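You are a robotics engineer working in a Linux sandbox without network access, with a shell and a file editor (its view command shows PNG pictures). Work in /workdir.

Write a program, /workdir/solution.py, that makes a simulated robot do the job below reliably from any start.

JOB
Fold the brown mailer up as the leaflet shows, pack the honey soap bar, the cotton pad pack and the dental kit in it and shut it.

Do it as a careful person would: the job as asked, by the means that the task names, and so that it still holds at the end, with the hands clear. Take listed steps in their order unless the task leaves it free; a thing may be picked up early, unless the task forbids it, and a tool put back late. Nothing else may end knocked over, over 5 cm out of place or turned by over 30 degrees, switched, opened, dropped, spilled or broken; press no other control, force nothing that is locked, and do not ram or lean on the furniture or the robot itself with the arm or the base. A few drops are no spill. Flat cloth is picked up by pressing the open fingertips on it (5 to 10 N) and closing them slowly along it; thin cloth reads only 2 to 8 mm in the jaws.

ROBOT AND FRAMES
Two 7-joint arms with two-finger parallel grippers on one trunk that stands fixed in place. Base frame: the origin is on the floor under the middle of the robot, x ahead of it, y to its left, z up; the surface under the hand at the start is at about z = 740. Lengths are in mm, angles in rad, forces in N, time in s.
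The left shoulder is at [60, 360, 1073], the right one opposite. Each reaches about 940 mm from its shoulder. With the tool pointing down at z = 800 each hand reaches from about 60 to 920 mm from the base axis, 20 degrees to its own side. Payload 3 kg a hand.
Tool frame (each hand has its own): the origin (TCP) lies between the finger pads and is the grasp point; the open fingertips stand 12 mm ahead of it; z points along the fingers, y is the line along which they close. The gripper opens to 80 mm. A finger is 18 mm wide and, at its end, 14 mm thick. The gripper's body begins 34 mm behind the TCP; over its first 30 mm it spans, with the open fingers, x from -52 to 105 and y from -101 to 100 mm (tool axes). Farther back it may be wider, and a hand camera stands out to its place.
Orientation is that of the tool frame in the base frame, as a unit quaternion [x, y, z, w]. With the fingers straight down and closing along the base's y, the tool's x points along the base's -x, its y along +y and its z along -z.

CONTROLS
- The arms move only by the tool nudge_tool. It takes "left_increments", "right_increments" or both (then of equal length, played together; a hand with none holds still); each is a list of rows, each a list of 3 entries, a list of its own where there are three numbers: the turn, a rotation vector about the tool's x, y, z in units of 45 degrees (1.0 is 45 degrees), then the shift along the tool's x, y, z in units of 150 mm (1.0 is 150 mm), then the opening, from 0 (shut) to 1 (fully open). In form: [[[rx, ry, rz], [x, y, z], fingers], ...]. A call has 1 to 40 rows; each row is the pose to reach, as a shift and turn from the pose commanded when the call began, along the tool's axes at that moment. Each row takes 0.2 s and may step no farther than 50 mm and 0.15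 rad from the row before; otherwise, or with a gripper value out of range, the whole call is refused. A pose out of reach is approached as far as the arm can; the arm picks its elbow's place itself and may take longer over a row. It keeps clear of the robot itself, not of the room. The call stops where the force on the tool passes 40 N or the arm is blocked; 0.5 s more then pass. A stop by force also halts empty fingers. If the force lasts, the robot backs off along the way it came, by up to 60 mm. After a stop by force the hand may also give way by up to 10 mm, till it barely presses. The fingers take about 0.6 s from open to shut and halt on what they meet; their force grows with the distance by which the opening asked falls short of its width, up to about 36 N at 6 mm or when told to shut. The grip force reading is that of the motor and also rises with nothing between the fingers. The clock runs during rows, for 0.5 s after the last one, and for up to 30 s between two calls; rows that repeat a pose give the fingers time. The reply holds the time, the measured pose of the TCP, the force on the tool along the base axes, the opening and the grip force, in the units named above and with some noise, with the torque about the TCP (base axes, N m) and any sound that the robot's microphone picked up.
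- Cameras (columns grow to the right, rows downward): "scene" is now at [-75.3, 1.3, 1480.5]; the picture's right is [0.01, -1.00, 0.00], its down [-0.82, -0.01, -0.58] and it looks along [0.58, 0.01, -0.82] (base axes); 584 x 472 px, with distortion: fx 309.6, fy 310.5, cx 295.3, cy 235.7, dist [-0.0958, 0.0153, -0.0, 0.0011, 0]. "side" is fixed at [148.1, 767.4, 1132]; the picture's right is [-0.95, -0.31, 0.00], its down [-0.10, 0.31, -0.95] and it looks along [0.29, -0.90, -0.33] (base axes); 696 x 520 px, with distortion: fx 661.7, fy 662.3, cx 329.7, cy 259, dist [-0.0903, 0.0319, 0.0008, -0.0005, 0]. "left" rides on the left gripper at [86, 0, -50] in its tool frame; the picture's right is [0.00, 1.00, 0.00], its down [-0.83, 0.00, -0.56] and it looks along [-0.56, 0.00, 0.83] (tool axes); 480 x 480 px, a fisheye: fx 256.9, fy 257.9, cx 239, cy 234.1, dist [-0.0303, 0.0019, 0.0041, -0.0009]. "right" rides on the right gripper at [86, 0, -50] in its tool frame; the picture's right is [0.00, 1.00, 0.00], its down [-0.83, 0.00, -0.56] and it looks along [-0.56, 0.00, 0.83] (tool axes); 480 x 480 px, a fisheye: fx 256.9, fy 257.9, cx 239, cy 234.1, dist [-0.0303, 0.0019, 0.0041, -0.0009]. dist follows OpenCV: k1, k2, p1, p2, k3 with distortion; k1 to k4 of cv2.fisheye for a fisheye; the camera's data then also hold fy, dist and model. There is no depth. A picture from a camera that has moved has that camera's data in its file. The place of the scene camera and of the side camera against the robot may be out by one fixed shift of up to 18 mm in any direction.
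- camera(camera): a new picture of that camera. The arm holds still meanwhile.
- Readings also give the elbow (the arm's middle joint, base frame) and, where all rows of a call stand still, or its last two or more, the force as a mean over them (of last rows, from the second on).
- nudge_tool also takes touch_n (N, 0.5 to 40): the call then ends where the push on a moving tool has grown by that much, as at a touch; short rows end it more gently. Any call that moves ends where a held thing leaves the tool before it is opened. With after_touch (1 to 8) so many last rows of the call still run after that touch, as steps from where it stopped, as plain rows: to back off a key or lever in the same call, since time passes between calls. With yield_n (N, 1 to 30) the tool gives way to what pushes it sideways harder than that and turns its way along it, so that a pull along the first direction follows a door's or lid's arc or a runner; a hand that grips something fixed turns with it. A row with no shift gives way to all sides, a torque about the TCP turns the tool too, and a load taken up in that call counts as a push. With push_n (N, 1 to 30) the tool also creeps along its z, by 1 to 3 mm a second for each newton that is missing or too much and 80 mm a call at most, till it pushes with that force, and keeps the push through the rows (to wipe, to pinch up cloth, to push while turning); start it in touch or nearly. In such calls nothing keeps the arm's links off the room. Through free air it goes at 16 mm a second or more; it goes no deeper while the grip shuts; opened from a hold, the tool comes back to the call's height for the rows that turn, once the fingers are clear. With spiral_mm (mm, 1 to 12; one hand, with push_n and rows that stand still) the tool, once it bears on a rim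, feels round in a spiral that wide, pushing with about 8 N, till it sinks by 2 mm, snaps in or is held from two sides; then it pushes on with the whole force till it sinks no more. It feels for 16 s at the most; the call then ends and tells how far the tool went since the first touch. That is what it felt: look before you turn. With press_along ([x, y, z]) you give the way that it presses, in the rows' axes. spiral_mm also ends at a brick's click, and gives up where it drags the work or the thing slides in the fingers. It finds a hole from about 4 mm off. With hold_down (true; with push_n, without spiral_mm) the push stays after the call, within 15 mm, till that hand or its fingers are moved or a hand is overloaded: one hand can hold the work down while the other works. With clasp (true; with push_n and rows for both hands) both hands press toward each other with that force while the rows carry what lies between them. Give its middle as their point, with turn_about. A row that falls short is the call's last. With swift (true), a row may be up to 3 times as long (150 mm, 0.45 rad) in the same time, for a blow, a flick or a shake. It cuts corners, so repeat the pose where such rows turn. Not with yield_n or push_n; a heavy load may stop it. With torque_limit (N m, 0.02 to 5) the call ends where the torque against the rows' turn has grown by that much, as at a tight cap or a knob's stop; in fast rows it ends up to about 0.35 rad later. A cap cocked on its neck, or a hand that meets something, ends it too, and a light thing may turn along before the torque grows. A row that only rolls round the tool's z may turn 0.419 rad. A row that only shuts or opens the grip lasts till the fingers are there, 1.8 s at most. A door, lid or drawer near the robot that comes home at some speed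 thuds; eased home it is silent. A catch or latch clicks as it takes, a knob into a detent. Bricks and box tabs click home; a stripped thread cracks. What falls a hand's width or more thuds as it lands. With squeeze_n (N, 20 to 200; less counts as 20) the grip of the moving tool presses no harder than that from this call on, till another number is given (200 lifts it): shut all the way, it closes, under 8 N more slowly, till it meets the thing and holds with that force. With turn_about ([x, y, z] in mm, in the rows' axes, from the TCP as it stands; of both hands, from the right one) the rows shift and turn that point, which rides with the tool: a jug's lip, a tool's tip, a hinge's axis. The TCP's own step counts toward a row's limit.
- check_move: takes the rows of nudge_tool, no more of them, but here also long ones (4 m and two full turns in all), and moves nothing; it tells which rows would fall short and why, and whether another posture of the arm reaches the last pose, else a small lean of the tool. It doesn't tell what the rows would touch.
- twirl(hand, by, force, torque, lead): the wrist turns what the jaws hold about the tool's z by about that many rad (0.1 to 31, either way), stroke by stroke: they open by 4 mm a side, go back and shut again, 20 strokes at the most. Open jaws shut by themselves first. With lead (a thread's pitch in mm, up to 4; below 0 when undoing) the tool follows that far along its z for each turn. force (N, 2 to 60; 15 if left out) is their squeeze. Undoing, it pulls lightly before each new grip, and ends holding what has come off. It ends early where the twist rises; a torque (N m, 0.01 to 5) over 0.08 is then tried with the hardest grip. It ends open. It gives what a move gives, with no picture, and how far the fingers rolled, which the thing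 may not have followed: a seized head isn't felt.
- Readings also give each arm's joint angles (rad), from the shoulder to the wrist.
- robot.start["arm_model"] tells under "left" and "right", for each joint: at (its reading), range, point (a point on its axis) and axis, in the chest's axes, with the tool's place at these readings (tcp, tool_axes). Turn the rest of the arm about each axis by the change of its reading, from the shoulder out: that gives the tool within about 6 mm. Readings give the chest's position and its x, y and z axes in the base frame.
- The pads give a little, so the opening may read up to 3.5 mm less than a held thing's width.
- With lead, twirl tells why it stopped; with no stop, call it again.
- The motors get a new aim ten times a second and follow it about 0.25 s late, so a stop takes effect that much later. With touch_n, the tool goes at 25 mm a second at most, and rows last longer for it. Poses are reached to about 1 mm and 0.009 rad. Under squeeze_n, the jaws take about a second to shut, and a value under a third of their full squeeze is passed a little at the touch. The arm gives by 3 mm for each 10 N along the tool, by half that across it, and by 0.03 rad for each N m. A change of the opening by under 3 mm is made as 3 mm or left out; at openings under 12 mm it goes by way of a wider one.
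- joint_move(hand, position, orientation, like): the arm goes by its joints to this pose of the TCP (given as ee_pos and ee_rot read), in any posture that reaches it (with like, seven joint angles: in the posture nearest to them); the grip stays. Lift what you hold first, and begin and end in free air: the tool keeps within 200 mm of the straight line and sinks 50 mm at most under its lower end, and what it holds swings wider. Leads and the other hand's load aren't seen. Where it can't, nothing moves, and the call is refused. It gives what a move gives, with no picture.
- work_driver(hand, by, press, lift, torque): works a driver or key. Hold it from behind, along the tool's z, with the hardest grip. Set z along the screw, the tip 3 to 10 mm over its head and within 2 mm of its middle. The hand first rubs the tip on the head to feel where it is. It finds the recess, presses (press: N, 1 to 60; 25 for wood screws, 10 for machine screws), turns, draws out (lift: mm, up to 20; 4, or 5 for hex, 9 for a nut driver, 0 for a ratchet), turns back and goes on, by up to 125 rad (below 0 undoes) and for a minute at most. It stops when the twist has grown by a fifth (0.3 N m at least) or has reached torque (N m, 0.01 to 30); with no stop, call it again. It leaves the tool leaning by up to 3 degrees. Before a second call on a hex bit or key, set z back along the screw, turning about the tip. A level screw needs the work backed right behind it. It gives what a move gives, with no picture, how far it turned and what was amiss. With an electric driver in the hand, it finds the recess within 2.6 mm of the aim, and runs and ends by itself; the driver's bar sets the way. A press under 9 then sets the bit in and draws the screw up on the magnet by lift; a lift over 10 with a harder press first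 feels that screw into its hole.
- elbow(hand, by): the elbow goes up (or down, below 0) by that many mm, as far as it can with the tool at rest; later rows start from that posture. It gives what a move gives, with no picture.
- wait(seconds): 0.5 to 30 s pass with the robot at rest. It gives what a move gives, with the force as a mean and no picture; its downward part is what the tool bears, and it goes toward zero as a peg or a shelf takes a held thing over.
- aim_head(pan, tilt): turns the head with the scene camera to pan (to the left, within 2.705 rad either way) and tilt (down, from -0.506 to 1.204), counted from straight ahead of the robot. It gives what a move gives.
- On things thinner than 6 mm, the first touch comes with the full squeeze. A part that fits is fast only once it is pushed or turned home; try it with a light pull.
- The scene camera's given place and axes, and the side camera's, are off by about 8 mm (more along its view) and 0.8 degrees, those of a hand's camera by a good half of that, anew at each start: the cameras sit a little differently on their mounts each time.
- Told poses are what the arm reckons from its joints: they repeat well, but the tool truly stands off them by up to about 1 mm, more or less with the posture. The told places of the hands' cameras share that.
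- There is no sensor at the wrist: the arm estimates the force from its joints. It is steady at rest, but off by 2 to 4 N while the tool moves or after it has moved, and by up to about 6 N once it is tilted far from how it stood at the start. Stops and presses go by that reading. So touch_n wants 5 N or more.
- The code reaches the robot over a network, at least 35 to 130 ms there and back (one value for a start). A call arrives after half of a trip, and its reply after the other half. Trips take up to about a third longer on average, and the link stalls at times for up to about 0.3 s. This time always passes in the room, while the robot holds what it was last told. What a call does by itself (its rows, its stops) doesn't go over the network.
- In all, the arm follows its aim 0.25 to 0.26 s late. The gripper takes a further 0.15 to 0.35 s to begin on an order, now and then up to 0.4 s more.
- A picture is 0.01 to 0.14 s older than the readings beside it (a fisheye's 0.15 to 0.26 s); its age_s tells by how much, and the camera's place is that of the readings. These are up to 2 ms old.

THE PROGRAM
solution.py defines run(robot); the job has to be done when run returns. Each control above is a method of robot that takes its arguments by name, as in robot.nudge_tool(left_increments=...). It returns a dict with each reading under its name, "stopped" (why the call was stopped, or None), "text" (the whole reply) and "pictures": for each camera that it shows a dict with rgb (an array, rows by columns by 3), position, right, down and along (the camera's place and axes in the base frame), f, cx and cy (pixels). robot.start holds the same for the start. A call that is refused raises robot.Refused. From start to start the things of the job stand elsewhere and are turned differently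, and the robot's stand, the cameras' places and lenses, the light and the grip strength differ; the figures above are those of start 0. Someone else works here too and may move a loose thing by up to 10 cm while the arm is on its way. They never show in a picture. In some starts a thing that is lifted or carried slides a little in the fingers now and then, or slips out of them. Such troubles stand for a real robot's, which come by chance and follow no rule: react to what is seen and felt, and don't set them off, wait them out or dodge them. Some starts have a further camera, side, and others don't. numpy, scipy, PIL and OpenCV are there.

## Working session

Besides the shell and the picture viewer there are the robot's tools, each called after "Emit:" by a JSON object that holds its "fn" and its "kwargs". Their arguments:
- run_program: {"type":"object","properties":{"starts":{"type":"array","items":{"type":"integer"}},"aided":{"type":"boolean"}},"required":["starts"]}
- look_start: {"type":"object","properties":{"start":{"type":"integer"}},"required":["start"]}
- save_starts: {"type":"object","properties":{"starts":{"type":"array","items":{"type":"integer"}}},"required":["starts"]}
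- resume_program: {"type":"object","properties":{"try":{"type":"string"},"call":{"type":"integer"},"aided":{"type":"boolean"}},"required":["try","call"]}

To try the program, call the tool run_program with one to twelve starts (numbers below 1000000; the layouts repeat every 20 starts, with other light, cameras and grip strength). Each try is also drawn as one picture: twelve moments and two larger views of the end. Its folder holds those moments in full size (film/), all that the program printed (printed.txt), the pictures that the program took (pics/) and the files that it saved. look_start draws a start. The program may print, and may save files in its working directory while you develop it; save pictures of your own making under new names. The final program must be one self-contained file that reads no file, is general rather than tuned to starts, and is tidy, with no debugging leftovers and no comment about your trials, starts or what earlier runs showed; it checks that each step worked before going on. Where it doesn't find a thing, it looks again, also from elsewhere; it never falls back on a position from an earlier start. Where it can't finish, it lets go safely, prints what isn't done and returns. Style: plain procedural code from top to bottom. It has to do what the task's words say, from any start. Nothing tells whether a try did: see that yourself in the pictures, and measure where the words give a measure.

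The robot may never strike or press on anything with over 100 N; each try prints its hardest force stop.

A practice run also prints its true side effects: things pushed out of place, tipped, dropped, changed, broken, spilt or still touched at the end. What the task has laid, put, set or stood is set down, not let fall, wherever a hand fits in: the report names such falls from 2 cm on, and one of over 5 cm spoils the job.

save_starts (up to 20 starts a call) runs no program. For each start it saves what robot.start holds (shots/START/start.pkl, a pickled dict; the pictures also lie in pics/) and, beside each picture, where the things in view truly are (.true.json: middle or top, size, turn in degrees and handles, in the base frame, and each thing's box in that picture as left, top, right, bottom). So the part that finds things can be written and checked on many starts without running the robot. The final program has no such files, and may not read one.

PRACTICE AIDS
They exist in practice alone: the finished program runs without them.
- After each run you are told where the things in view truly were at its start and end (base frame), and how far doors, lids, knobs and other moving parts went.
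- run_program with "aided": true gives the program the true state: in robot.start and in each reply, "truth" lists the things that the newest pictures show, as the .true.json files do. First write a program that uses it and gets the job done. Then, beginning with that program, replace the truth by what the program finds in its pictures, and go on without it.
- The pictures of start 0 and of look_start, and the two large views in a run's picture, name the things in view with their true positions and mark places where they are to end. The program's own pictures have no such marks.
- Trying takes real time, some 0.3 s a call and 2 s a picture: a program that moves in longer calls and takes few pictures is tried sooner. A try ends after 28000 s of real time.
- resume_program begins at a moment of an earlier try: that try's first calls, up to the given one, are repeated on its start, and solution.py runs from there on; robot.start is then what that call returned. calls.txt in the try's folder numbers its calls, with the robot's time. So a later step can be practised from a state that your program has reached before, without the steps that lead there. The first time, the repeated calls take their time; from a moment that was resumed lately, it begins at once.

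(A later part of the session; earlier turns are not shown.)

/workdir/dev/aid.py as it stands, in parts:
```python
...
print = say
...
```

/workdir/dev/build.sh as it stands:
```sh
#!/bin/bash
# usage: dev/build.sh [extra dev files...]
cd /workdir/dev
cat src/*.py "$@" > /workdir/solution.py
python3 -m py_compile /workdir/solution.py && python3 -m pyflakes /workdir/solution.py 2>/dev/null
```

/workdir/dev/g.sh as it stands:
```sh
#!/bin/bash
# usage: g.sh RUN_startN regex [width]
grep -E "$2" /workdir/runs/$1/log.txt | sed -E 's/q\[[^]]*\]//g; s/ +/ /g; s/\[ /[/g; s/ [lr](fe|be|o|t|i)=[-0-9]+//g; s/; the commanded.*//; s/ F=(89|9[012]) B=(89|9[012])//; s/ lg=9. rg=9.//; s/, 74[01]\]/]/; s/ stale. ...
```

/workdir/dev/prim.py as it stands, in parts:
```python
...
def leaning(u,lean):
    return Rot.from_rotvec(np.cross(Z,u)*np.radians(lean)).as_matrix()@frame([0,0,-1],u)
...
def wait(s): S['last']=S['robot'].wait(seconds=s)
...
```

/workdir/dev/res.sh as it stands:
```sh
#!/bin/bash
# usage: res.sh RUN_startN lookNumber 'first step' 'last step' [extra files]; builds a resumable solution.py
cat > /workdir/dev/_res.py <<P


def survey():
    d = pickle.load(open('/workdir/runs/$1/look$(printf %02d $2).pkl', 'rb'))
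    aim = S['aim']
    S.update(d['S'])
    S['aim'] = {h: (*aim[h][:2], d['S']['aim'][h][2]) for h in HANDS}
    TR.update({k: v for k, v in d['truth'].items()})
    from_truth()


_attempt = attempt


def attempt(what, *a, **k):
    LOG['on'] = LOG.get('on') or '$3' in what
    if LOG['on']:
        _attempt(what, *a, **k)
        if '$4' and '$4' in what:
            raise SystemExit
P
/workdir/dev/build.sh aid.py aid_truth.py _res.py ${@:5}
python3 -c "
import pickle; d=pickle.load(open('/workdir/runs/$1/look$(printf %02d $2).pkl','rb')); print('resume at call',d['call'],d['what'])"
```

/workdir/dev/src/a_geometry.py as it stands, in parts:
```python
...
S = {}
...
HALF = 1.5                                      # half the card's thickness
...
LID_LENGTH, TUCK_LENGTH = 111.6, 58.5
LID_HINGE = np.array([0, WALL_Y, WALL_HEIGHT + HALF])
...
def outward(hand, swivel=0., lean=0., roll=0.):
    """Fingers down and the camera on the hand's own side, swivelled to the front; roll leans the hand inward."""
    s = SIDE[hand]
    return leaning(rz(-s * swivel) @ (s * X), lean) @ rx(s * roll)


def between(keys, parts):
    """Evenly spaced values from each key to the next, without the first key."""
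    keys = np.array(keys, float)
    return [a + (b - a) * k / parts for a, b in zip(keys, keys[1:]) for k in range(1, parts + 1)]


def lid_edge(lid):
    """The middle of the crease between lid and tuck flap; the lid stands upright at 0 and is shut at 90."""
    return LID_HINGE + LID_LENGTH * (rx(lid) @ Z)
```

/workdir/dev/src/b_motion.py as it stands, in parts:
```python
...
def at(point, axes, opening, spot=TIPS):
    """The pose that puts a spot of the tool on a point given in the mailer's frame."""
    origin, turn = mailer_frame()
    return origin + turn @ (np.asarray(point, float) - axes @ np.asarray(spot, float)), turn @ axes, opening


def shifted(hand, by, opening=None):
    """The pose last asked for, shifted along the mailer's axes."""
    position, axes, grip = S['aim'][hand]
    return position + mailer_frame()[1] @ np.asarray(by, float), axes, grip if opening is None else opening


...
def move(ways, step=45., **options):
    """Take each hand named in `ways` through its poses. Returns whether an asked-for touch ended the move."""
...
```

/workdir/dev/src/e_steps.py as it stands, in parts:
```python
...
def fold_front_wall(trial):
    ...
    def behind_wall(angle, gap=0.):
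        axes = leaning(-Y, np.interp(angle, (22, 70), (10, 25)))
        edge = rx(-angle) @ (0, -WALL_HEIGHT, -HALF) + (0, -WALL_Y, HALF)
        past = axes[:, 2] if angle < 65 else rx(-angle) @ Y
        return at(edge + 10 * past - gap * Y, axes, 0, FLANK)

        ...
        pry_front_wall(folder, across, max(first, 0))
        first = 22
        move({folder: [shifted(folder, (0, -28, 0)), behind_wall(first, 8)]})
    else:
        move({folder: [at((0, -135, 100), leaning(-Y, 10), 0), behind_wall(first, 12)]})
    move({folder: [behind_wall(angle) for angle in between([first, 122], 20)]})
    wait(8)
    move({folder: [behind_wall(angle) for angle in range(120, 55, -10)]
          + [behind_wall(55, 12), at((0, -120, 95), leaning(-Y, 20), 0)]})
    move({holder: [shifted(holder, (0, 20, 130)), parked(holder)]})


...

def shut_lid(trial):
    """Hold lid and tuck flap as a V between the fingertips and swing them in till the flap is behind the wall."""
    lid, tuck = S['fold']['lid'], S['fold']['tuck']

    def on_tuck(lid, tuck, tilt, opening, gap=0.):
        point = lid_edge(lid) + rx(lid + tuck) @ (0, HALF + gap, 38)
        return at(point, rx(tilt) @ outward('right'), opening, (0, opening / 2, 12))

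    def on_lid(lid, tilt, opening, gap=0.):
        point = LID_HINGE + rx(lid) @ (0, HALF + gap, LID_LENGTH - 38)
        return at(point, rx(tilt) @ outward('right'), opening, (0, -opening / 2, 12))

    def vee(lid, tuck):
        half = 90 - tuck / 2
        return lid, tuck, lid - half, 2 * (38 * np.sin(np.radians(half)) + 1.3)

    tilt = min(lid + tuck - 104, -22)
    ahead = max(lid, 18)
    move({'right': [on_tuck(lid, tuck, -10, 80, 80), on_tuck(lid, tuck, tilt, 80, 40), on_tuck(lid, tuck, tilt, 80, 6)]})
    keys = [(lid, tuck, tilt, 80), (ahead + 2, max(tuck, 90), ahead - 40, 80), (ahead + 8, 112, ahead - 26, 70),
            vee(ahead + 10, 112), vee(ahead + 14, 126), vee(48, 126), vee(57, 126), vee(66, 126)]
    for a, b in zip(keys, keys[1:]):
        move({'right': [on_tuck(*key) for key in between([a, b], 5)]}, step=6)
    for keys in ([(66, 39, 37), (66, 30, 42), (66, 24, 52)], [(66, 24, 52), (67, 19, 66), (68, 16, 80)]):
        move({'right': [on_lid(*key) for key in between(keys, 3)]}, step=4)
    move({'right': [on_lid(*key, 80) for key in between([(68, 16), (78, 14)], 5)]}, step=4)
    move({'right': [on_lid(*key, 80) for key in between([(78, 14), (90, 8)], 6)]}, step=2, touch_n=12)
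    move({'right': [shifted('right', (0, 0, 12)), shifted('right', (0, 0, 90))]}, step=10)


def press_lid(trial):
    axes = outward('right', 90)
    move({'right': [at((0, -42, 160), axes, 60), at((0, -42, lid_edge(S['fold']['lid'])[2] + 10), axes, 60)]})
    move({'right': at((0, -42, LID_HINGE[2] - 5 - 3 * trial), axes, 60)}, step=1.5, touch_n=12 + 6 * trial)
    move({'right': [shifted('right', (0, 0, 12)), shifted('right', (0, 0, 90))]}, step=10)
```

```bash
cd /workdir; for s in 20 21 24 29 31 33 35 36 39; do echo "== $s: $(grep -c LOOK runs/075_start$s/log.txt) looks; lock calls $(grep -c lock_side runs/075_start$s/log.txt)"; grep -E '^## [a-z]' runs/075_start$s/log.txt | grep -v '^## places' | cut -c1-130; grep LOOK runs/075_start$s/log.txt | sed -E 's/## LOOK[0-9]+ c[0-9]+ t[0-9]+ //; s/:.*//' | uniq -c | awk '$1>1' | tr '\n' ';' | sed 's/  */ /g'; echo; done; dev/g.sh 075_start22 . 150 | tail -22
```

```text
== 20: 20 looks; lock calls 16
## fold up the front wall: a pose is out of reach
 3 put the tuck flap in;
== 21: 21 looks; lock calls 16
## pack the honey soap bar: it is not between the fingers
## put the tuck flap in: stopped in row 2 (right hand): the force on the tool passed its limit at 44 N (the readings are from afte
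 2 pack the honey soap bar; 3 put the tuck flap in;
== 24: 18 looks; lock calls 16

== 29: 20 looks; lock calls 24
## lock the left side: the side flap has caught on something
 2 lock the left side;
== 31: 19 looks; lock calls 16
## pack the cotton pad pack: it is not between the fingers
 2 pack the cotton pad pack;
== 33: 17 looks; lock calls 16

== 35: 17 looks; lock calls 16

== 36: 20 looks; lock calls 26
## put the tuck flap in: stopped in row 5 (right hand): the force on the tool passed its limit at 40 N (the readings are from afte
 3 put the tuck flap in;
== 39: 19 looks; lock calls 16

33 t57 pry_front_wall:575 fold_front_wall:609 |l [2 -135 1] F[-1 1 1] w0.0 |r [0 27 6] F[1 -1 20] w70 M[426, -268] y-85 t0 
34 t59 pry_front_wall:578 fold_front_wall:609 |l [2 -132 1] F[-1 -4 0] w0.0 |r [0 27 6] F[1 -1 20] w70 M[426, -268] y-85 t0 
35 t60 pry_front_wall:578 fold_front_wall:609 |l [2 -131 1] F[-1 -5 1] w0.0 |r [0 27 6] F[1 0 20] w70 M[426, -268] y-84 t0 
36 t62 pry_front_wall:583 fold_front_wall:609 |l [2 -130 12] F[0 -6 -3] w0.0 |r [0 28 6] F[0 0 20] w70 F=10 M[426, -268, 742] y-85 t0 
37 t66 pry_front_wall:584 fold_front_wall:609 |l [2 -105 54] F[-5 -7 4] w0.0 |r [0 28 6] F[0 2 19] w70 F=54 M[427, -268] y-84 t0 
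38 t68 fold_front_wall:611 |l [0 -134 14] F[-1 1 -2] w0.0 |r [0 28 6] F[0 2 20] w70 F=22 M[427, -268] y-84 t0 
39 t70 fold_front_wall:614 |l [0 -109 38] F[-1 -4 0] w0.0 |r [0 28 6] F[0 2 19] w70 F=46 M[427, -268] y-84 t0 !! left hand out of reach, approached as
## fold up the front wall: a pose is out of reach
40 t73 withdraw:310 |l [2 -110 38] F[1 -1 -2] w23 |r [0 29 6] F[0 3 19] w70 F=45 M[427, -268] y-85 t0 
41 t75 withdraw:310 |l [0 -109 37] F[0 1 0] w24 |r [0 30 8] F[1 0 1] w80 F=34 B=3 M[434, -265, 744] y-85 t3 
42 t76 withdraw:310 |l [0 -109 37] F[0 1 -1] w24 |r [0 30 8] F[1 0 1] w80 F=34 B=3 M[434, -265, 744] y-85 t3 !! left hand out of reach, approached as 
43 t78 withdraw:310 |l [0 -109 37] F[1 1 0] w24 |r [0 60 60] F[0 -1 0] w80 F=30 B=3 M[436, -265, 746] y-85 t4 
44 t82 withdraw:310 |r [1 60 60] F[0 -1 -1] w80 F=23 M[437, -264, 742] y-85 t0 !! left hand out of reach, approached as far as the arm can: row 14 (ro
45 t87 withdraw:310 F=23 M[437, -264, 742] y-85 t0 
47 t92 park:280 look:1195 F=23 M[437, -264, 742] y-85 t0 !! left hand out of reach, approached as far as the arm can: row 8 (row 8: the arm would meet
48 t94 withdraw:310 run:1080 run:1186 F=23 M[437, -264, 742] y-85 t0 
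49 t95 withdraw:310 run:1080 run:1186 F=23 M[437, -264, 742] y-85 t0 
50 t96 withdraw:310 run:1080 run:1186 F=23 M[437, -264, 742] y-85 t0 !! left hand out of reach, approached as far as the arm can: row 1 (row 1: the ar
51 t98 withdraw:310 run:1080 run:1186 F=23 M[437, -264, 742] y-85 t0 
52 t99 withdraw:310 run:1080 run:1186 F=23 M[437, -264, 742] y-85 t0 
53 t100 withdraw:310 run:1080 run:1186 F=23 M[437, -264, 742] y-85 t0 
## Not done: a pose is out of reach, and the steps after it.
```

```bash
cd /workdir; grep -h "out of reach" runs/075_start22/log.txt runs/075_start20/log.txt | sed -E 's/ F=.*!!/ !!/; s/ +/ /g' | cut -c1-420 | sed -n '1p;2p;6,7p'; echo; grep -E "pack" runs/075_start21/log.txt | head -16 | sed -E 's/q\[[^]]*\]//g; s/ +/ /g; s/ F=.*t0//; s/stale.*soap/soap/' | cut -c1-150;  grep -E "LOOK.*(pack|bend)" runs/075_start{21,31,36}/log.txt | sed -E 's/ +/ /g; s/: F=.*soap/ soap/; s/runs.075_//; s/log.txt:## //' | cut -c1-170
```

```text
39 t70 fold_front_wall:614 |l [ 0 -109 38] F[-1 -4 0] w0.0 q[-0.1 -0.4 0.6 1.6] |r [ 0 28 6] F[ 0 2 19] w70 q[-1.9 -1.2 1.6 -2.2] !! left hand out of reach, approached as far as the arm can: row 6 (row 6: the arm would meet the other arm; short by 3.0 mm and 0.017 rad)
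## fold up the front wall: a pose is out of reach
50 t96 withdraw:310 run:1080 run:1186 !! left hand out of reach, approached as far as the arm can: row 1 (row 1: the arm would meet the other arm; short by 13.0 mm and 0.0 rad)
## Not done: a pose is out of reach, and the steps after it.

## places ('swing', array([ 450., -200., -86.])) ('sides', array([ 490., -200., -86.])) ('packing', array([ 440., -180., -86.])) ('lid', array([ 440.,
203 t544 pack:998 |l [-444 132 125] F[-1 -2 0] w79 
205 t546 pack:1000 |l [-445 132 28] F[-2 1 1] w79 
206 t548 pack:1001 |l [-445 132 15] F[-2 1 3] w79 
207 t553 set_fingers:252 pack:1003 |l [-445 132 15] F[-2 1 3] w0.0 
## pack the honey soap bar: it is not between the fingers
## LOOK13 c217 t568 pack the honey soap bar:
218 t571 pack:998 |l [-432 103 125] F[-2 -3 0] w79 
220 t573 pack:1000 |l [-433 102 29] F[-2 0 2] w79 
221 t574 pack:1001 |l [-433 103 14] F[-3 0 1] w79 
222 t577 set_fingers:252 pack:1003 |l [-433 103 14] F[-3 0 1] w65 
223 t584 pack:1009 |l [-34 18 113] F[-2 -2 1] w65 
224 t586 pack:1010 |l [-34 17 39] F[-1 0 2] w65 
225 t588 pack:1011 |l [-34 17 24] F[-1 0 0] w65 
226 t590 set_fingers:252 pack:1013 |l [-34 17 24] F[-1 0 1] w72 
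227 t593 pack:1014 |l [-33 17 133] F[-2 -2 0] w72 
start21/LOOK11 c201 t537 bend the lid back soap[-431 125 13]y58t0 pad[-370 70 12]y51t0 kit[-314 20 12]y45t0
start21/LOOK13 c217 t568 pack the honey soap bar soap[-420 97 13]y58t0 pad[-370 70 12]y51t0 kit[-314 20 12]y45t0
start21/LOOK15 c232 t598 pack the honey soap bar soap[-36 31 12]y1t0 pad[-370 70 12]y51t0 kit[-314 20 12]y45t0
start21/LOOK17 c247 t628 pack the cotton pad pack soap[-40 30 12]y2t0 pad[35 31 11]y1t0 kit[-314 20 12]y45t0
start21/LOOK19 c262 t661 pack the dental kit soap[-40 29 12]y2t0 pad[35 31 11]y1t0 kit[ -7 -12 11]y0t0
start31/LOOK11 c200 t524 bend the lid back soap[-287 231 13]y3t0 pad[-297 148 12]y-4t0 kit[-307 75 12]y-10t0
start31/LOOK13 c216 t557 pack the honey soap bar soap[-35 33 12]y1t0 pad[-297 148 12]y-4t0 kit[-307 75 12]y-10t0
start31/LOOK15 c231 t584 pack the cotton pad pack soap[-35 33 12]y1t0 pad[-250 203 12]y-4t0 kit[-307 75 12]y-10t0
start31/LOOK17 c246 t613 pack the cotton pad pack soap[-34 32 12]y1t0 pad[40 32 11]y-1t0 kit[-302 78 12]y-11t0
start31/LOOK19 c261 t639 pack the dental kit soap[-34 33 12]y1t0 pad[40 33 11]y0t0 kit[ -5 -11 11]y1t0
start36/LOOK11 c212 t553 bend the lid back soap[-382 54 13]y-87t0 pad[-300 44 12]y86t0 kit[-226 34 12]y80t0
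start36/LOOK13 c228 t584 pack the honey soap bar soap[-35 33 12]y0t0 pad[-300 44 12]y86t0 kit[-226 34 12]y80t0
start36/LOOK15 c243 t612 pack the cotton pad pack soap[-35 33 12]y0t0 pad[40 32 11]y0t0 kit[-222 33 12]y80t0
start36/LOOK17 c258 t642 pack the dental kit soap[-36 34 12]y0t0 pad[40 34 11]y0t0 kit[ -2 -14 11]y4t0
```

```bash
cd /workdir; ls runs/075_start22 runs/075_start22/film | tr '\n' ' '; grep -h "out of reach" runs/075_start20/log.txt | sed -E 's/ +/ /g' | cut -c1-330; grep -E "fold_front_wall:61[0-9]|hold_down" runs/066_start2/log.txt runs/075_start2[0129]/log.txt | grep -E "fold_front_wall:6(14|15|16)" | sed -E 's/ +/ /g; s/runs.//; s/log.txt//; s/ F\[[^]]*\]//g' | cut -c1-190; sed -n 1,40p dev/dry.py
```

```text
runs/075_start22: calls.txt film film.png log.txt look01.pkl look02.pkl look03.pkl pics printed.txt solution.py  runs/075_start22/film: 00_0s.png 01_10s.png 02_14s.png 03_26s.png 04_31s.png 05_44s.png 06_49s.png 07_62s.png 08_75s.png 09_87s.png 10_94s.png 11_100s.png 32 t65 fold_front_wall:616 |l [ 0 -104 43] F[ 0 -1 0] w0.0 q[-0. -0.6 0.7 2. ] |r [ 0 27 7] F[ 1 1 19] w70 q[-1.9 -1.2 1.5 -2.2] F=70 M[404, -194, 741] y-76 t0 !! left hand out of reach, approached as far as the arm can: row 8 (row 8: the arm would meet the other arm; short by 10.0 mm and 0.017 rad)
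## fold up the front wall: a pose is out of reach
35 t70 withdraw:310 |l [ 0 -103 43] F[ 0 -1 0] w24 q[-0. -0.6 0.7 2. ] |r [ 0 28 8] F[ 0 -1 0] w80 q[-1.9 -1.2 1.5 -2.2] F=70 M[404, -194, 741] y-76 t0 !! left hand out of reach, approached as far as the arm can: row 1 (row 1: the arm would meet the other arm; short by 14.0 mm and 0.0 rad)
37 t73 withdraw:310 |l [ 0 -103 43] F[-1 -1 0] w24 q[-0. -0.6 0.7 2. ] |r [ 0 60 61] F[0 0 0] w80 q[-1.8 -1.1 1.6 -2.2] F=70 M[404, -194, 742] y-76 t0 !! left hand out of reach, approached as far as the arm can: row 1 (row 1: the arm would meet the other arm; short by 14.0 mm and 0.0 rad)
066_start2/:86 t152 fold_front_wall:614 |l [ 1 -39 48] w0 q[-0.2 -0.5 0.7 1.7] |r [ 0 28 7] w71 q[-0.6 0.5 0.9 -3.4] F=118 M[418, -286, 741] y-85 t0 
066_start2/:87 t155 fold_front_wall:615 |l [ 0 -121 95] w0 q[-0.1 -0.4 0.8 1.7] |r [ 0 28 7] w71 q[-0.6 0.5 0.9 -3.4] F=69 M[418, -286, 741] y-85 t0 
075_start20/:30 t55 fold_front_wall:614 |l [ 1 -38 47] w0.0 q[-0.1 -0.7 0.6 2. ] |r [ 0 27 7] w70 q[-1.9 -1.2 1.5 -2.2] F=119 M[404, -194, 741] y-76 t0 
075_start20/:31 t63 fold_front_wall:615 |l [ 1 -38 47] w0.0 q[-0.1 -0.7 0.6 2. ] |r [ 0 27 7] w70 q[-1.9 -1.2 1.5 -2.2] F=120 M[404, -194, 741] y-76 t0 
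075_start20/:32 t65 fold_front_wall:616 |l [ 0 -104 43] w0.0 q[-0. -0.6 0.7 2. ] |r [ 0 27 7] w70 q[-1.9 -1.2 1.5 -2.2] F=70 M[404, -194, 741] y-76 t0 !! left hand out of reach, approached a
075_start21/:30 t56 fold_front_wall:614 |l [ 1 -38 48] w0.0 q[-0.5 -0.2 0.6 1.8] |r [ 0 28 7] w71 q[-1.9 -1.2 1.5 -2.2] F=120 M[409, -165, 741] y-62 t0 
075_start21/:31 t65 fold_front_wall:615 |l [ 1 -38 47] w0.0 q[-0.5 -0.2 0.6 1.8] |r [ 0 28 7] w71 q[-1.9 -1.2 1.5 -2.2] F=120 M[409, -165, 741] y-62 t0 
075_start21/:32 t68 fold_front_wall:616 |l [ 0 -120 95] w0.0 q[-0.4 -0.1 0.8 1.9] |r [ 0 28 7] w71 q[-1.9 -1.2 1.5 -2.2] F=70 M[409, -165, 741] y-62 t0 
075_start22/:39 t70 fold_front_wall:614 |l [ 0 -109 38] w0.0 q[-0.1 -0.4 0.6 1.6] |r [ 0 28 6] w70 q[-1.9 -1.2 1.6 -2.2] F=46 M[427, -268, 741] y-84 t0 !! left hand out of reach, approached 
075_start29/:31 t54 fold_front_wall:614 |l [ 0 -38 47] w0.0 q[ 0.4 -0.3 0.1 -0.4] |r [-1 28 7] w70 q[-2. -1.2 0.8 -1.1] F=119 M[531, -154, 741] y-162 t0 
075_start29/:32 t63 fold_front_wall:615 |l [ 0 -37 47] w0.0 q[ 0.4 -0.3 0.1 -0.4] |r [-1 28 7] w70 q[-2. -1.2 0.8 -1.1] F=120 M[531, -154, 741] y-162 t0 
075_start29/:33 t66 fold_front_wall:616 |l [ 0 -120 95] w0.0 q[ 0.5 -0.2 0.2 -0.4] |r [-1 28 7] w70 q[-2. -1.2 0.8 -1.1] F=70 M[531, -154, 741] y-162 t0 
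"""dry run: records the rows of all steps with nominal fold angles"""
import sys; sys.path[:0]=['/workdir','/workdir/dev']
import numpy as np, glob
src=''.join(open(f).read() for f in sorted(glob.glob('/workdir/dev/src/*.py')))
G={}; exec(src,G); S=G['S']
REC=[]; cur=['']
def move(ways,step=45.,**o):
    rows=G['rows_through']({h:w if isinstance(w,list) else [w] for h,w in ways.items()},step)
    fn=sys._getframe(1).f_code.co_name
    for i in range(len(next(iter(rows.values())))):
        S['aim'].update({h:rows[h][i] for h in rows}); REC.append((cur[0],fn,dict(S['aim']),S['place'].copy(),dict(S['fold']),list(rows)))
    return False
W={'w':3}
G.update(move=move,wait=lambda s:None,touch_down=lambda h,r:move({h:G['shifted'](h,(0,0,-5))}),hold_down=lambda h,p,s=0:move({h:G['shifted'](h,(0,0,-11))}),
 width=lambda h:W['w'],give=lambda h:np.array([0,-3.5,0]),measured=lambda h:S['aim'][h][:2],look_at_good=lambda n:None,
 route=lambda a,b,o:G['between']([a,[b[0],b[1],a[2]+G['wrap'](b[2]-a[2])]],8))
def play(start,places,goods):
    REC.clear(); G['best_place']=lambda s:np.array(places[s],float)
    S.update(place=np.array(start,float),table=740.,fold=dict.fromkeys(G['PANELS'],0.),clicks=0,locked=set(),carrying=False,goods={n:np.array(g,float) for n,g in zip(G['GOODS'],goods)})
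    S['aim']={h:G['parked'](h) for h in G['HANDS']}; f=S['fold']
    def do(name,after={},/,**k):
        cur[0]=name+' '+' '.join(v.split()[-1] for v in k.values()); G[name](*k.values(),0); S['table']=740.; f.update(after); G['park']()
    do('fold_front_wall',{'front':69})
    if abs(G['wrap'](start[2]+90))>40: do('turn_mailer')
    do('fold_back_wall',{'back':66})
    for h in ('right','left'): do('fold_ears',{h+' front ear':94,h+' back ear':94},hand=h)
    for h in ('right','left'):
        do('crease_side',{h+' wall':30},hand=h); do('fold_side',{h+' wall':90,h+' top':82,h+' inner':97,'front':87,'back':87},hand=h); S['locked'].add(h)
    do('bend_lid_back',{'lid':-41,'tuck':55})
    for n in G['GOODS']:
        W['w']=G['GOODS'][n][n==G['KIT']]; do('pack',name=n)
    W['w']=3
    do('move_mailer',stage='lid')
    for h in ('right','left'): do('fold_wing',{h+' wing':93},hand=h)
    do('raise_lid',{'lid':-7,'tuck':69}); do('shut_lid',{'lid':86,'tuck':92}); do('press_lid')
    return list(REC)
CASES={18:((505,-161,-86),dict(swing=(450,-170,-86),sides=(490,-170,-86),packing=(440,-140,-86),lid=(440,-120,-86)),[(500,195,753,-99),(578,167,752,-106),(648,143,752,-112)]),
 2:((403,-296,-85),dict(swing=(430,-270,-86),sides=(490,-260,-86),packing=(420,-230,-86),lid=(440,-130,-86)),[(520,83,753,-85),(439,83,752,-90),(360,83,752,-90)]),
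 7:((587,-199,142),dict(swing=(450,-230,-86),sides=(510,-230,-86),packing=(450,-200,-86),lid=(450,-120,-86)),[(510,235,753,-20),(482,159,752,-20),(455,85,752,-20)])}
```

View /workdir/runs/075_start22/film.png

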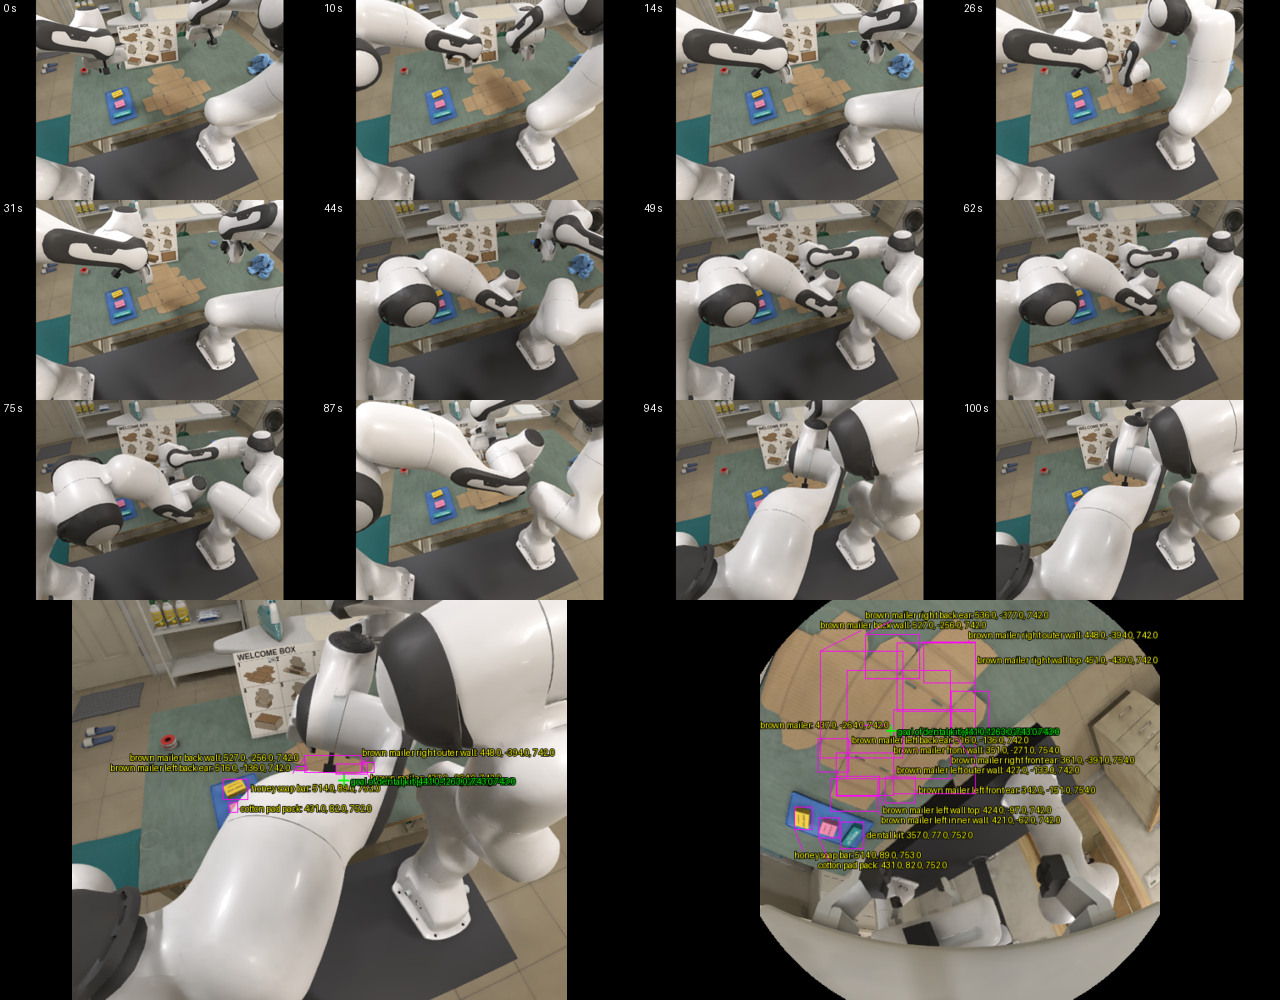

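```bash
cd /workdir; grep -h -m3 "fold_front_wall.*out of reach" runs/065_start2/log.txt | sed -E 's/ +/ /g' | cut -c1-300; grep -n "fold up the front\|def settle" -A0 runs/066_start2/solution.py runs/065_start2/solution.py | cut -c1-220; grep -E "settle" runs/066_start2/log.txt | head -5 | cut -c1-100; grep -E "hold_down" runs/066_start{2,3,10,18}/log.txt | grep front | awk 'NR%3==0' | sed -E 's/ +/ /g; s/runs.//; s/log.txt//; s/ F\[[^]]*\]//g' | cut -c1-190; cat dev/kin.py | head -60; sed -n 1,30p dev/t_elbow.py
```

```text
28 t48 fold_front_wall:585 |l [ 1 -132 38] F[0 0 0] w0 q[ 0.1 -0.3 0.7 1.6] |r [ 1 29 7] F[ 2 1 18] w71 q[-0.3 0.3 0.9 -3.3] F=22 M[404, -297, 741] y-84 t0 !! left hand out of reach, approached as far as the arm can: row 3 (row 3: the arm would meet the robot's body; short by 7.0 mm and 0.07 rad)
56 t108 fold_front_wall:585 |l [ 3 -128 32] F[ 0 -1 -1] w0 q[-0. -0.2 0.7 1.6] |r [ 0 28 7] F[-2 0 16] w71 q[-0.1 0.1 0.8 -3.2] F=8 M[364, -303, 742] y-83 t0 !! left hand out of reach, approached as far as the arm can: row 3 (row 3: the arm would meet the robot's body; short by 5.0 mm and 0.052 rad)
71 t141 fold_front_wall:580 |l [ 0 -99 11] F[1 1 0] w0 q[ 0.5 -0.5 0.8 1.7] F=8 M[364, -303, 742] y-83 t0 !! left hand out of reach, approached as far as the arm can: row 2 (row 2: the arm would meet the robot's body; short by 10.0 mm and 0.0 rad)
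runs/066_start2/solution.py:283:def settle(hand, elbow_out):
--
runs/066_start2/solution.py:1033:    attempt('fold up the front wall', fold_front_wall, lambda: fold['front'] > 55, ['right'], tries=4)
--
runs/065_start2/solution.py:281:def settle(hand, elbow_out):
--
runs/065_start2/solution.py:999:    attempt('fold up the front wall', fold_front_wall, lambda: fold['front'] > 55, tries=4)
94 t169 settle:290 F=69 M[418, -287, 741] y-84 t0 
119 t250 settle:290 F=69 B=66 M[490, -259, 741] y-86 t0 
164 t392 settle:290 F=69 B=67 lfe=94 lbe=93 rfe=93 rbe=94 M[490, -260, 741] y-86 t0 
165 t395 settle:290 F=69 B=67 lfe=94 lbe=93 rfe=93 rbe=94 M[490, -260, 741] y-86 t0 
215 t521 settle:290 F=82 B=82 lfe=86 lbe=80 rfe=90 rbe=90 ro=90 rt=70 ri=109 M[492, -261, 741] y-86 
066_start2/:78 t126 hold_down:269 fold_front_wall:606 |l [ 2 -139 12] w0 q[ 0.1 -0.2 0.7 1.4] |r [ 0 27 7] w71 q[-0.6 0.5 0.9 -3.4] M[417, -287, 741] y-84 t0 
066_start3/:23 t38 hold_down:269 fold_front_wall:606 |l [ 1 -139 12] w0 q[ 0.1 -0.2 0.8 1.3] |r [ 0 26 8] w71 q[-1.9 -1.1 1.7 -2.4] M[557, -254, 741] y-83 t0 
066_start10/:23 t36 hold_down:269 fold_front_wall:606 |l [ 2 -139 12] w0 q[ 0.2 -0.3 0.3 1.3] |r [ 0 28 7] w71 q[-1.9 -1. 1.4 -2.1] M[471, -48, 741] y-88 t0 
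066_start18/:23 t37 hold_down:269 fold_front_wall:606 |l [ 2 -139 12] w0 q[ 0.2 -0.2 0.5 1.3] |r [ 0 27 7] w70 q[-1.9 -1.1 1.5 -2.2] M[505, -161, 741] y-86 t0 
import numpy as np, pickle
from scipy.spatial.transform import Rotation as Rot
M=pickle.load(open('/workdir/shots/0/start.pkl','rb'))['arm_model']
def rot(a,t):
    K=np.array([[0,-a[2],a[1]],[a[2],0,-a[0]],[-a[1],a[0],0]]); return np.eye(3)+np.sin(t)*K+(1-np.cos(t))*K@K
class Arm:
    def __init__(s,h):
        m=M[h]; s.h=h; s.at=np.array(m['at']); s.lo,s.hi=np.array(m['range']).T
        s.pt=np.array(m['point'])+[0,0,1073]; s.ax=np.array(m['axis']); s.ax/=np.linalg.norm(s.ax,axis=1)[:,None]
        s.tcp=np.array(m['tcp'])+[0,0,1073]; s.R=np.array(m['tool_axes']).T
    def fk(s,q):
        R=np.eye(3); t=np.zeros(3); P=[];A=[];T=[]
        for i in range(7):
            p=R@s.pt[i]+t; a=R@s.ax[i]; P.append(p);A.append(a)
            Q=rot(a,q[i]-s.at[i]); R=Q@R; t=Q@(t-p)+p; T.append((R,t))
        return R@s.tcp+t,R@s.R,np.array(P),np.array(A)
    def ik(s,p,R,q,it=40,pull=0.15):
        q=q.copy(); mid=(s.lo+s.hi)/2; half=(s.hi-s.lo)/2
        for k in range(it):
            x,Rx,P,A=s.fk(q); e=np.r_[(p-x)/300,Rot.from_matrix(R@Rx.T).as_rotvec()]
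            J=np.vstack([np.cross(A,x-P).T/300,A.T]); Ji=J.T@np.linalg.inv(J@J.T+1e-4*np.eye(6))
            u=(q-mid)/half; g=-u**7*3-np.array([0,0,.3*q[2],0,0,0,0])
            dq=Ji@e+(np.eye(7)-Ji@J)@g*pull*(k<it-4)
            q=np.clip(q+dq*min(1,0.3/(abs(dq).max()+1e-9)),s.lo,s.hi)
        x,Rx,_,_=s.fk(q)
        return q,np.linalg.norm(p-x)+300*Rot.from_matrix(R@Rx.T).magnitude()
    def margin(s,q): return np.minimum(q-s.lo,s.hi-q)
    def solve(s,p,R):
        best=None
        for q7 in (-2.8,-0.8,1.2):
            q=s.at.copy(); q[6]=q7
            q,e=s.ik(p,R,q)
            sc=s.margin(q).min()-e
            if best is None or sc>best[0]: best=(sc,q,e)
        return best[1:]
ARM={h:Arm(h) for h in ('left','right')}
import sys; sys.path.insert(0,'/workdir/dev')
from dry import *
from kin import *
def swivel(a,q):
    x,R,P,A=a.fk(q); n=P[4]-P[0]; n/=np.linalg.norm(n); e=P[3]-P[0]; up=np.array([0,0,1.])-n*n[2]; up/=np.linalg.norm(up)
    return np.degrees(np.arctan2(e@np.cross(n,up),e@up))*(1 if a.h=='right' else -1)
def ik(a,p,R,q,psi=None):
    for k in range(8):
        x,Rx,P,A=a.fk(q); e=np.r_[(p-x)/300,Rot.from_matrix(R@Rx.T).as_rotvec()]
        J=np.vstack([np.cross(A,x-P).T/300,A.T]); Ji=J.T@np.linalg.inv(J@J.T+1e-4*np.eye(6)); dq=Ji@e
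        if psi is not None:
            n=np.linalg.svd(J)[2][-1]; s0=swivel(a,q); d=(swivel(a,q+1e-3*n)-s0)/1e-3
            dq=dq+n*np.clip((psi-s0)*d/(d*d+25),-.2,.2)
        q=q+dq*min(1,0.3/(abs(dq).max()+1e-9))
        if abs(dq).max()<0.1 and psi is None: break
    return q
if __name__=='__main__':
  if sys.argv[1]=='val':
    S.update(table=800.,place=np.array([490,-170,-86.])); S['aim']={h:G['parked'](h) for h in G['HANDS']}
    q=np.array([1.09,-0.93,-1.0,2.44,-0.76,1.4,-0.71]); a=ARM['right']
    for p in (G['inner_finger']('right',134,-85,32),G['rear_finger']('right',139,85,40,28),G['inner_finger']('right',168,70,36,24),G['pinch'](G['wall_grip']('right'),78,56),G['parked']('right')):
        for r in G['rows_through']({'right':[p]},20)['right']: q=ik(a,*r[:2],q)
        S['aim']['right']=p; print(np.round(q,2))
    sys.exit()
  h=sys.argv[1]; a=ARM[h]
  for case in map(int,sys.argv[2].split(',')):
   rec=play(*CASES[case])
   for psi in map(float,sys.argv[3:]):
    out={}; last=None; text=''
    for r in rec:
```

```bash
cd /workdir; n=$(grep -n "caught on" runs/075_start29/log.txt | head -1 | cut -d: -f1); sed -n "$((n-8)),$((n+14))p" runs/075_start29/log.txt | sed -E 's/q\[[^]]*\]//g; s/ +/ /g; s/\[ /[/g; s/ r(fe|be|o|t|i)=[-0-9]+//g; s/; the commanded.*//; s/ fold_side:[0-9]+//; s/ stale.*//' | grep -v withdraw | cut -c1-200; dev/g.sh 075_start36 "pack:10(0[9]|1[013])" | tail -4;  grep -h "lock_side" runs/075_start36/log.txt | sed -E 's/.*(\|[lr] [^|]*) (F=.*)/\1 \2/; s/q\[[^]]*\]//g; s/ +/ /g; s/\[ /[/g; s/ [lr](fe|be|o)=[-0-9]+//g; s/M\[.*t[0-9]//' | cut -c1-110 | awk '{printf "%s\n",$0}' | head -18
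```

```text
172 t455 park:280 look:1195 F=90 B=90 lfe=87 lbe=87 lo=30 M[493, -177, 741] y-84 t0 
## LOOK10 c175 t455 crease the left side: F=90 B=90 lfe=87 lbe=87 lo=30 M[493, -177, 741] y-84 t0
176 t458 take_wall:501 |r [56 -58 37] F[-1 -1 2] w56 F=90 B=90 lfe=87 lbe=87 lo=30 M[493, -177, 741] y-84 t0 
177 t461 take_wall:502 |r [56 -58 37] F[-1 -1 2] w3.0 F=90 B=90 lfe=87 lbe=87 lo=30 M[493, -177, 742] y-84 t0 
178 t462 take_wall:505 |r [56 -58 37] F[-1 -1 2] w3.0 F=90 B=90 lfe=87 lbe=87 lo=30 M[493, -177, 742] y-84 t0 
179 t463 press_wall:509 |r [55 -58 37] F[2 -1 19] w3.0 F=90 B=90 lfe=87 lbe=87 lo=30 M[493, -177, 742] y-84 t1 
180 t467 roll_side:785 |l [-255 -8 51] F[-1 -2 0] w50 |r [55 -58 37] F[2 -1 19] w3.0 F=90 B=90 lfe=87 lbe=87 lo=30 M[493, -177, 742] y-84 t1 
181 t469 roll_side:786 |l [-247 -8 62] F[-2 0 -1] w64 |r [56 -58 37] F[0 -1 1] w3.0 F=89 B=90 lfe=87 lbe=87 lo=37 lt=2 li=2 M[493, -177, 742] y-84 t0 !! stopped in row 4 (left hand): the force on the 
## lock the left side: the side flap has caught on something
188 t486 park:280 look:1195 F=89 B=90 lfe=87 lbe=87 lo=30 M[495, -189, 741] y-84 t0 
## LOOK11 c191 t486 lock the left side: F=89 B=90 lfe=87 lbe=87 lo=30 M[495, -189, 741] y-84 t0
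192 t490 take_wall:501 |r [56 -57 36] F[-1 -1 2] w56 F=89 B=90 lfe=87 lbe=87 lo=30 M[495, -189, 741] y-84 t0 
193 t492 take_wall:502 |r [56 -57 36] F[-1 -1 3] w3.0 F=89 B=90 lfe=87 lbe=87 lo=30 M[497, -189, 742] y-84 t0 
194 t493 take_wall:505 |r [56 -57 36] F[-1 -1 3] w3.0 F=89 B=90 lfe=87 lbe=87 lo=30 M[497, -189, 742] y-84 t0 
195 t494 press_wall:509 |r [56 -57 36] F[0 -1 19] w3.0 F=90 B=90 lfe=87 lbe=87 lo=30 M[497, -189, 742] y-84 t1 
196 t499 roll_side:785 |l [-254 -9 51] F[-2 -1 -1] w50 |r [56 -57 36] F[0 -3 19] w3.0 F=90 B=90 lfe=87 lbe=87 lo=30 M[497, -189, 742] y-84 t1 
197 t504 roll_side:786 |l [-153 -9 95] F[-1 -1 1] w78 |r [56 -57 36] F[0 -2 19] w3.0 F=89 B=90 lfe=89 lbe=87 lo=85 lt=6 li=5 M[496, -189, 742] y-84 t0 
249 t631 pack:1009 |l [-38 -13 131] F[0 2 -1] w27 L=-41 T=52 M[438, -211] y-91 t0 
250 t633 pack:1010 |l [-38 -13 55] F[1 0 -1] w27 L=-41 T=52 M[438, -211] y-91 t0 
251 t635 pack:1011 |l [-38 -12 49] F[1 2 1] w27 L=-41 T=52 M[436, -211] y-91 t0 !! row 6 (left hand):  changed by as much as was asked
252 t636 set_fingers:252 pack:1013 |l [-38 -13 49] F[1 2 1] w34 L=-41 T=52 M[431, -211] y-91 t0 
|r [94 -28 29] F[-5 0 2] w24 F=90 B=87 rt=97 ri=64  
|r [95 -28 29] F[-1 1 3] w20 F=90 B=87 rt=87 ri=78  
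|r [95 -28 30] F[-1 -2 -1] w26 F=90 B=87 rt=81 ri=82  
|r [96 -28 30] F[3 0 2] w14.8 F=90 B=87 rt=73 ri=98  
|r [95 -28 29] F[-1 -2 0] w20 F=90 B=87 rt=80 ri=87  
|r [97 -27 30] F[6 0 3] w10.1 F=90 B=87 rt=69 ri=110  
|r [95 -28 29] F[2 -2 0] w13.8 F=89 B=87 rt=80 ri=99  
|r [96 -28 29] F[3 0 0] w9.9 F=89 B=87 rt=81 ri=100  !! heard: click, click
|r [96 -27 27] F[4 -1 4] w9.9 F=89 B=87 rt=81 ri=99  
|r [95 -28 26] F[0 -2 0] w13.3 F=89 B=87 rt=81 ri=98  
|r [95 -28 28] F[0 -2 -1] w13.0 F=89 B=87 rt=89 ri=90  
|r [95 -28 112] F[0 0 -1] w48 F=89 B=87 rt=89 ri=90  
|l [-94 -9 26] F[-2 0 1] w25 F=89 B=88 lt=98 li=62 rt=89 ri=90  
|l [-94 -9 26] F[2 1 3] w20 F=89 B=88 lt=88 li=76 rt=89 ri=90  
|l [-94 -9 25] F[1 1 0] w26 F=89 B=88 lt=92 li=68 rt=89 ri=90  
|l [-93 -8 26] F[0 1 3] w18 F=89 B=88 lt=80 li=87 rt=89 ri=90  
|l [-94 -8 25] F[2 0 1] w22 F=89 B=88 lt=86 li=78 rt=89 ri=90  
|l [-93 -8 26] F[2 1 3] w17 F=89 B=88 lt=76 li=94 rt=89 ri=90  
```

```bash
cd /workdir; for s in 20 21 24 29 31 33 35 39; do dev/g.sh 075_start$s "pack:10(1[013])" | tail -3 | sed -E 's/^[0-9]+ t[0-9]+ //; s/(set_fingers:252 )?pack:[0-9]+ \|l//; s/L=-4. T=5. //; s/ t0 //; s/!!.*/STOP/' | tr '\n' ';'; echo; done
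```

```text
 [-39 -13 55] F[1 -1 -1] w28 M[421, -169] y-86; [-39 -13 40] F[1 1 -1] w28 M[421, -169] y-86; [-39 -13 41] F[1 0 -1] w34 M[418, -169] y-86;
 [-38 -13 55] F[-2 0 2] w27 M[438, -180] y-86; [-38 -14 41] F[-2 -1 4] w27 M[438, -180] y-86; [-38 -13 41] F[-1 0 3] w34 M[436, -180] y-86;
 [-39 -13 55] F[1 1 -2] w27 M[456, -203] y-87; [-38 -13 40] F[0 1 -1] w27 M[456, -203] y-87; [-38 -13 41] F[0 2 1] w34 M[454, -203] y-87;
 [-39 -12 55] F[-1 -1 -1] w27 M[450, -150] y-86; [-39 -13 40] F[0 -1 1] w27 M[450, -150] y-86; [-39 -13 40] F[-1 0 0] w34 M[448, -150] y-86;
 [-38 -13 55] F[-1 0 1] w28 M[451, -147] y-85; [-38 -13 40] F[-1 0 2] w28 M[451, -147] y-85; [-38 -13 40] F[0 -1 2] w34 M[448, -147] y-85;
 [-38 -13 55] F[-2 -1 2] w27 M[440, -129] y-86; [-38 -13 39] F[-3 0 0] w27 M[440, -129] y-86; [-38 -12 39] F[-2 -1 2] w35 M[437, -129] y-86;
 [-38 -13 55] F[0 -1 1] w28 M[449, -129] y-86; [-39 -13 40] F[0 0 1] w28 M[449, -129] y-86; [-39 -13 40] F[0 -1 0] w34 M[447, -129] y-85;
 [-38 -13 55] F[-1 1 -3] w27 M[429, -190] y-86; [-38 -13 40] F[-1 2 -3] w27 M[429, -190] y-86; [-38 -13 40] F[0 2 -2] w34 M[427, -190] y-86;
```

```bash
cd /workdir
python3 - <<'P'
p='dev/src/e_steps.py'; s=open(p).read()
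a=s.index("def shut_lid(trial)"); b=s.index("def press_lid")
s=s[:a]+'''def shut_lid(trial):
    """Hold lid and tuck flap as a V between the fingertips and swing them in till the flap is behind the wall.

    The hold is deep and the flap is creased once more in it, since its spring would push the light box away.
    """
    lid, tuck = S['fold']['lid'], S['fold']['tuck']

    def on_tuck(lid, tuck, tilt, opening, gap=0.):
        point = lid_edge(lid) + rx(lid + tuck) @ (0, HALF + gap, 44)
        return at(point, rx(tilt) @ outward('right'), opening, (0, opening / 2, 12))

    def on_lid(lid, tilt, opening):
        point = LID_HINGE + rx(lid) @ (0, HALF, LID_LENGTH - 56)
        return at(point, rx(tilt) @ outward('right'), opening, (0, -opening / 2, 12))

    def vee(lid, tuck):
        _, y, z = (0, HALF, -56) - rx(tuck) @ (0, HALF, 44)
        return lid, tuck, lid + np.degrees(np.arctan2(z, y)), np.hypot(y, z)

    def swing(*keys, **options):
        return move({'right': [on_tuck(*key) for key in between(keys, 5)]}, **options)

    tilt, start = min(lid + tuck - 104, -22), lid + 6
    move({'right': [on_tuck(lid, tuck, -10, 80, 80), on_tuck(lid, tuck, tilt, 80, 40), on_tuck(lid, tuck, tilt, 80, 6)]})
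    swing((lid, tuck, tilt, 80), (start + 3, max(tuck, 90), start - 42, 80), step=6)
    swing((start + 3, max(tuck, 90), start - 42, 80), (*vee(start, 108)[:3], 74), step=6)
    swing((*vee(start, 108)[:3], 74), vee(start, 112), step=6)
    for crease in (122, 134, 146):
        swing(vee(start, 112), vee(start, crease), step=6)
        wait(5)
        swing(vee(start, crease), vee(30, 119), step=8)
        swing(vee(30, 119), vee(52, 119), step=8)
        if not swing(vee(52, 119), vee(62, 119), step=4, touch_n=7):
            break
        swing(vee(54, 119), vee(30, 116), vee(start, 112), step=8)
    for keys in ([(62, *vee(62, 119)[2:]), (65, 14, 60)], [(65, 14, 60), (68, 10, 70), (70, 8, 80)]):
        move({'right': [on_lid(*key) for key in between(keys, 3)]}, step=4)
    move({'right': [on_lid(angle, 8, 80) for angle in between([70, 88], 9)]}, step=2, touch_n=14)
    move({'right': [shifted('right', (0, 0, 12)), shifted('right', (0, 0, 90))]}, step=10)


'''+s[b:]
s=s.replace('''step=1.5, touch_n=12 + 6 * trial)
''','''step=1.5, touch_n=12 + 6 * trial)
    wait(8)
''')
s=s.replace("np.interp(angle, (22, 70), (10, 25))","np.interp(angle, (75, 118), (10, 25))")
s=s.replace("at((0, -120, 95), leaning(-Y, 20), 0)]})","at((0, -115, 95), leaning(-Y, 8), 0)]})")
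open(p,'w').write(s)
p='dev/src/g_main.py'; s=open(p).read()
s=s.replace("lambda: fold['front'] > 55, ['right'], tries=4)","lambda: fold['front'] > 55, tries=4)")
open(p,'w').write(s)
P
cat > dev/_x.py <<'P'


_shut_box = shut_box


def shut_box():
    _shut_box()
    for k in range(3):
        wait(20)
P
dev/res.sh 075_start20 21 'put the tuck' '' _x.py
cat > /tmp/k.py <<'P'
import numpy as np,cv2
rx=lambda a:cv2.Rodrigues(np.radians([a,0,0.]))[0]
for t in (108,112,119,122,134,146):
    _,y,z=(0,1.5,-56)-rx(t)@(0,1.5,44); print(t,np.degrees(np.arctan2(z,y)).round(1),np.hypot(y,z).round(1), (56*np.cos(np.arctan2(z,y))).round(1))
P
python3 /tmp/k.py
```

```text
resume at call 302 raise the lid
108 -45.0 62.0 39.6
112 -43.7 59.2 40.5
119 -41.5 54.3 42.0
122 -40.6 52.2 42.5
134 -37.8 43.3 44.3
146 -36.7 34.1 44.9
```

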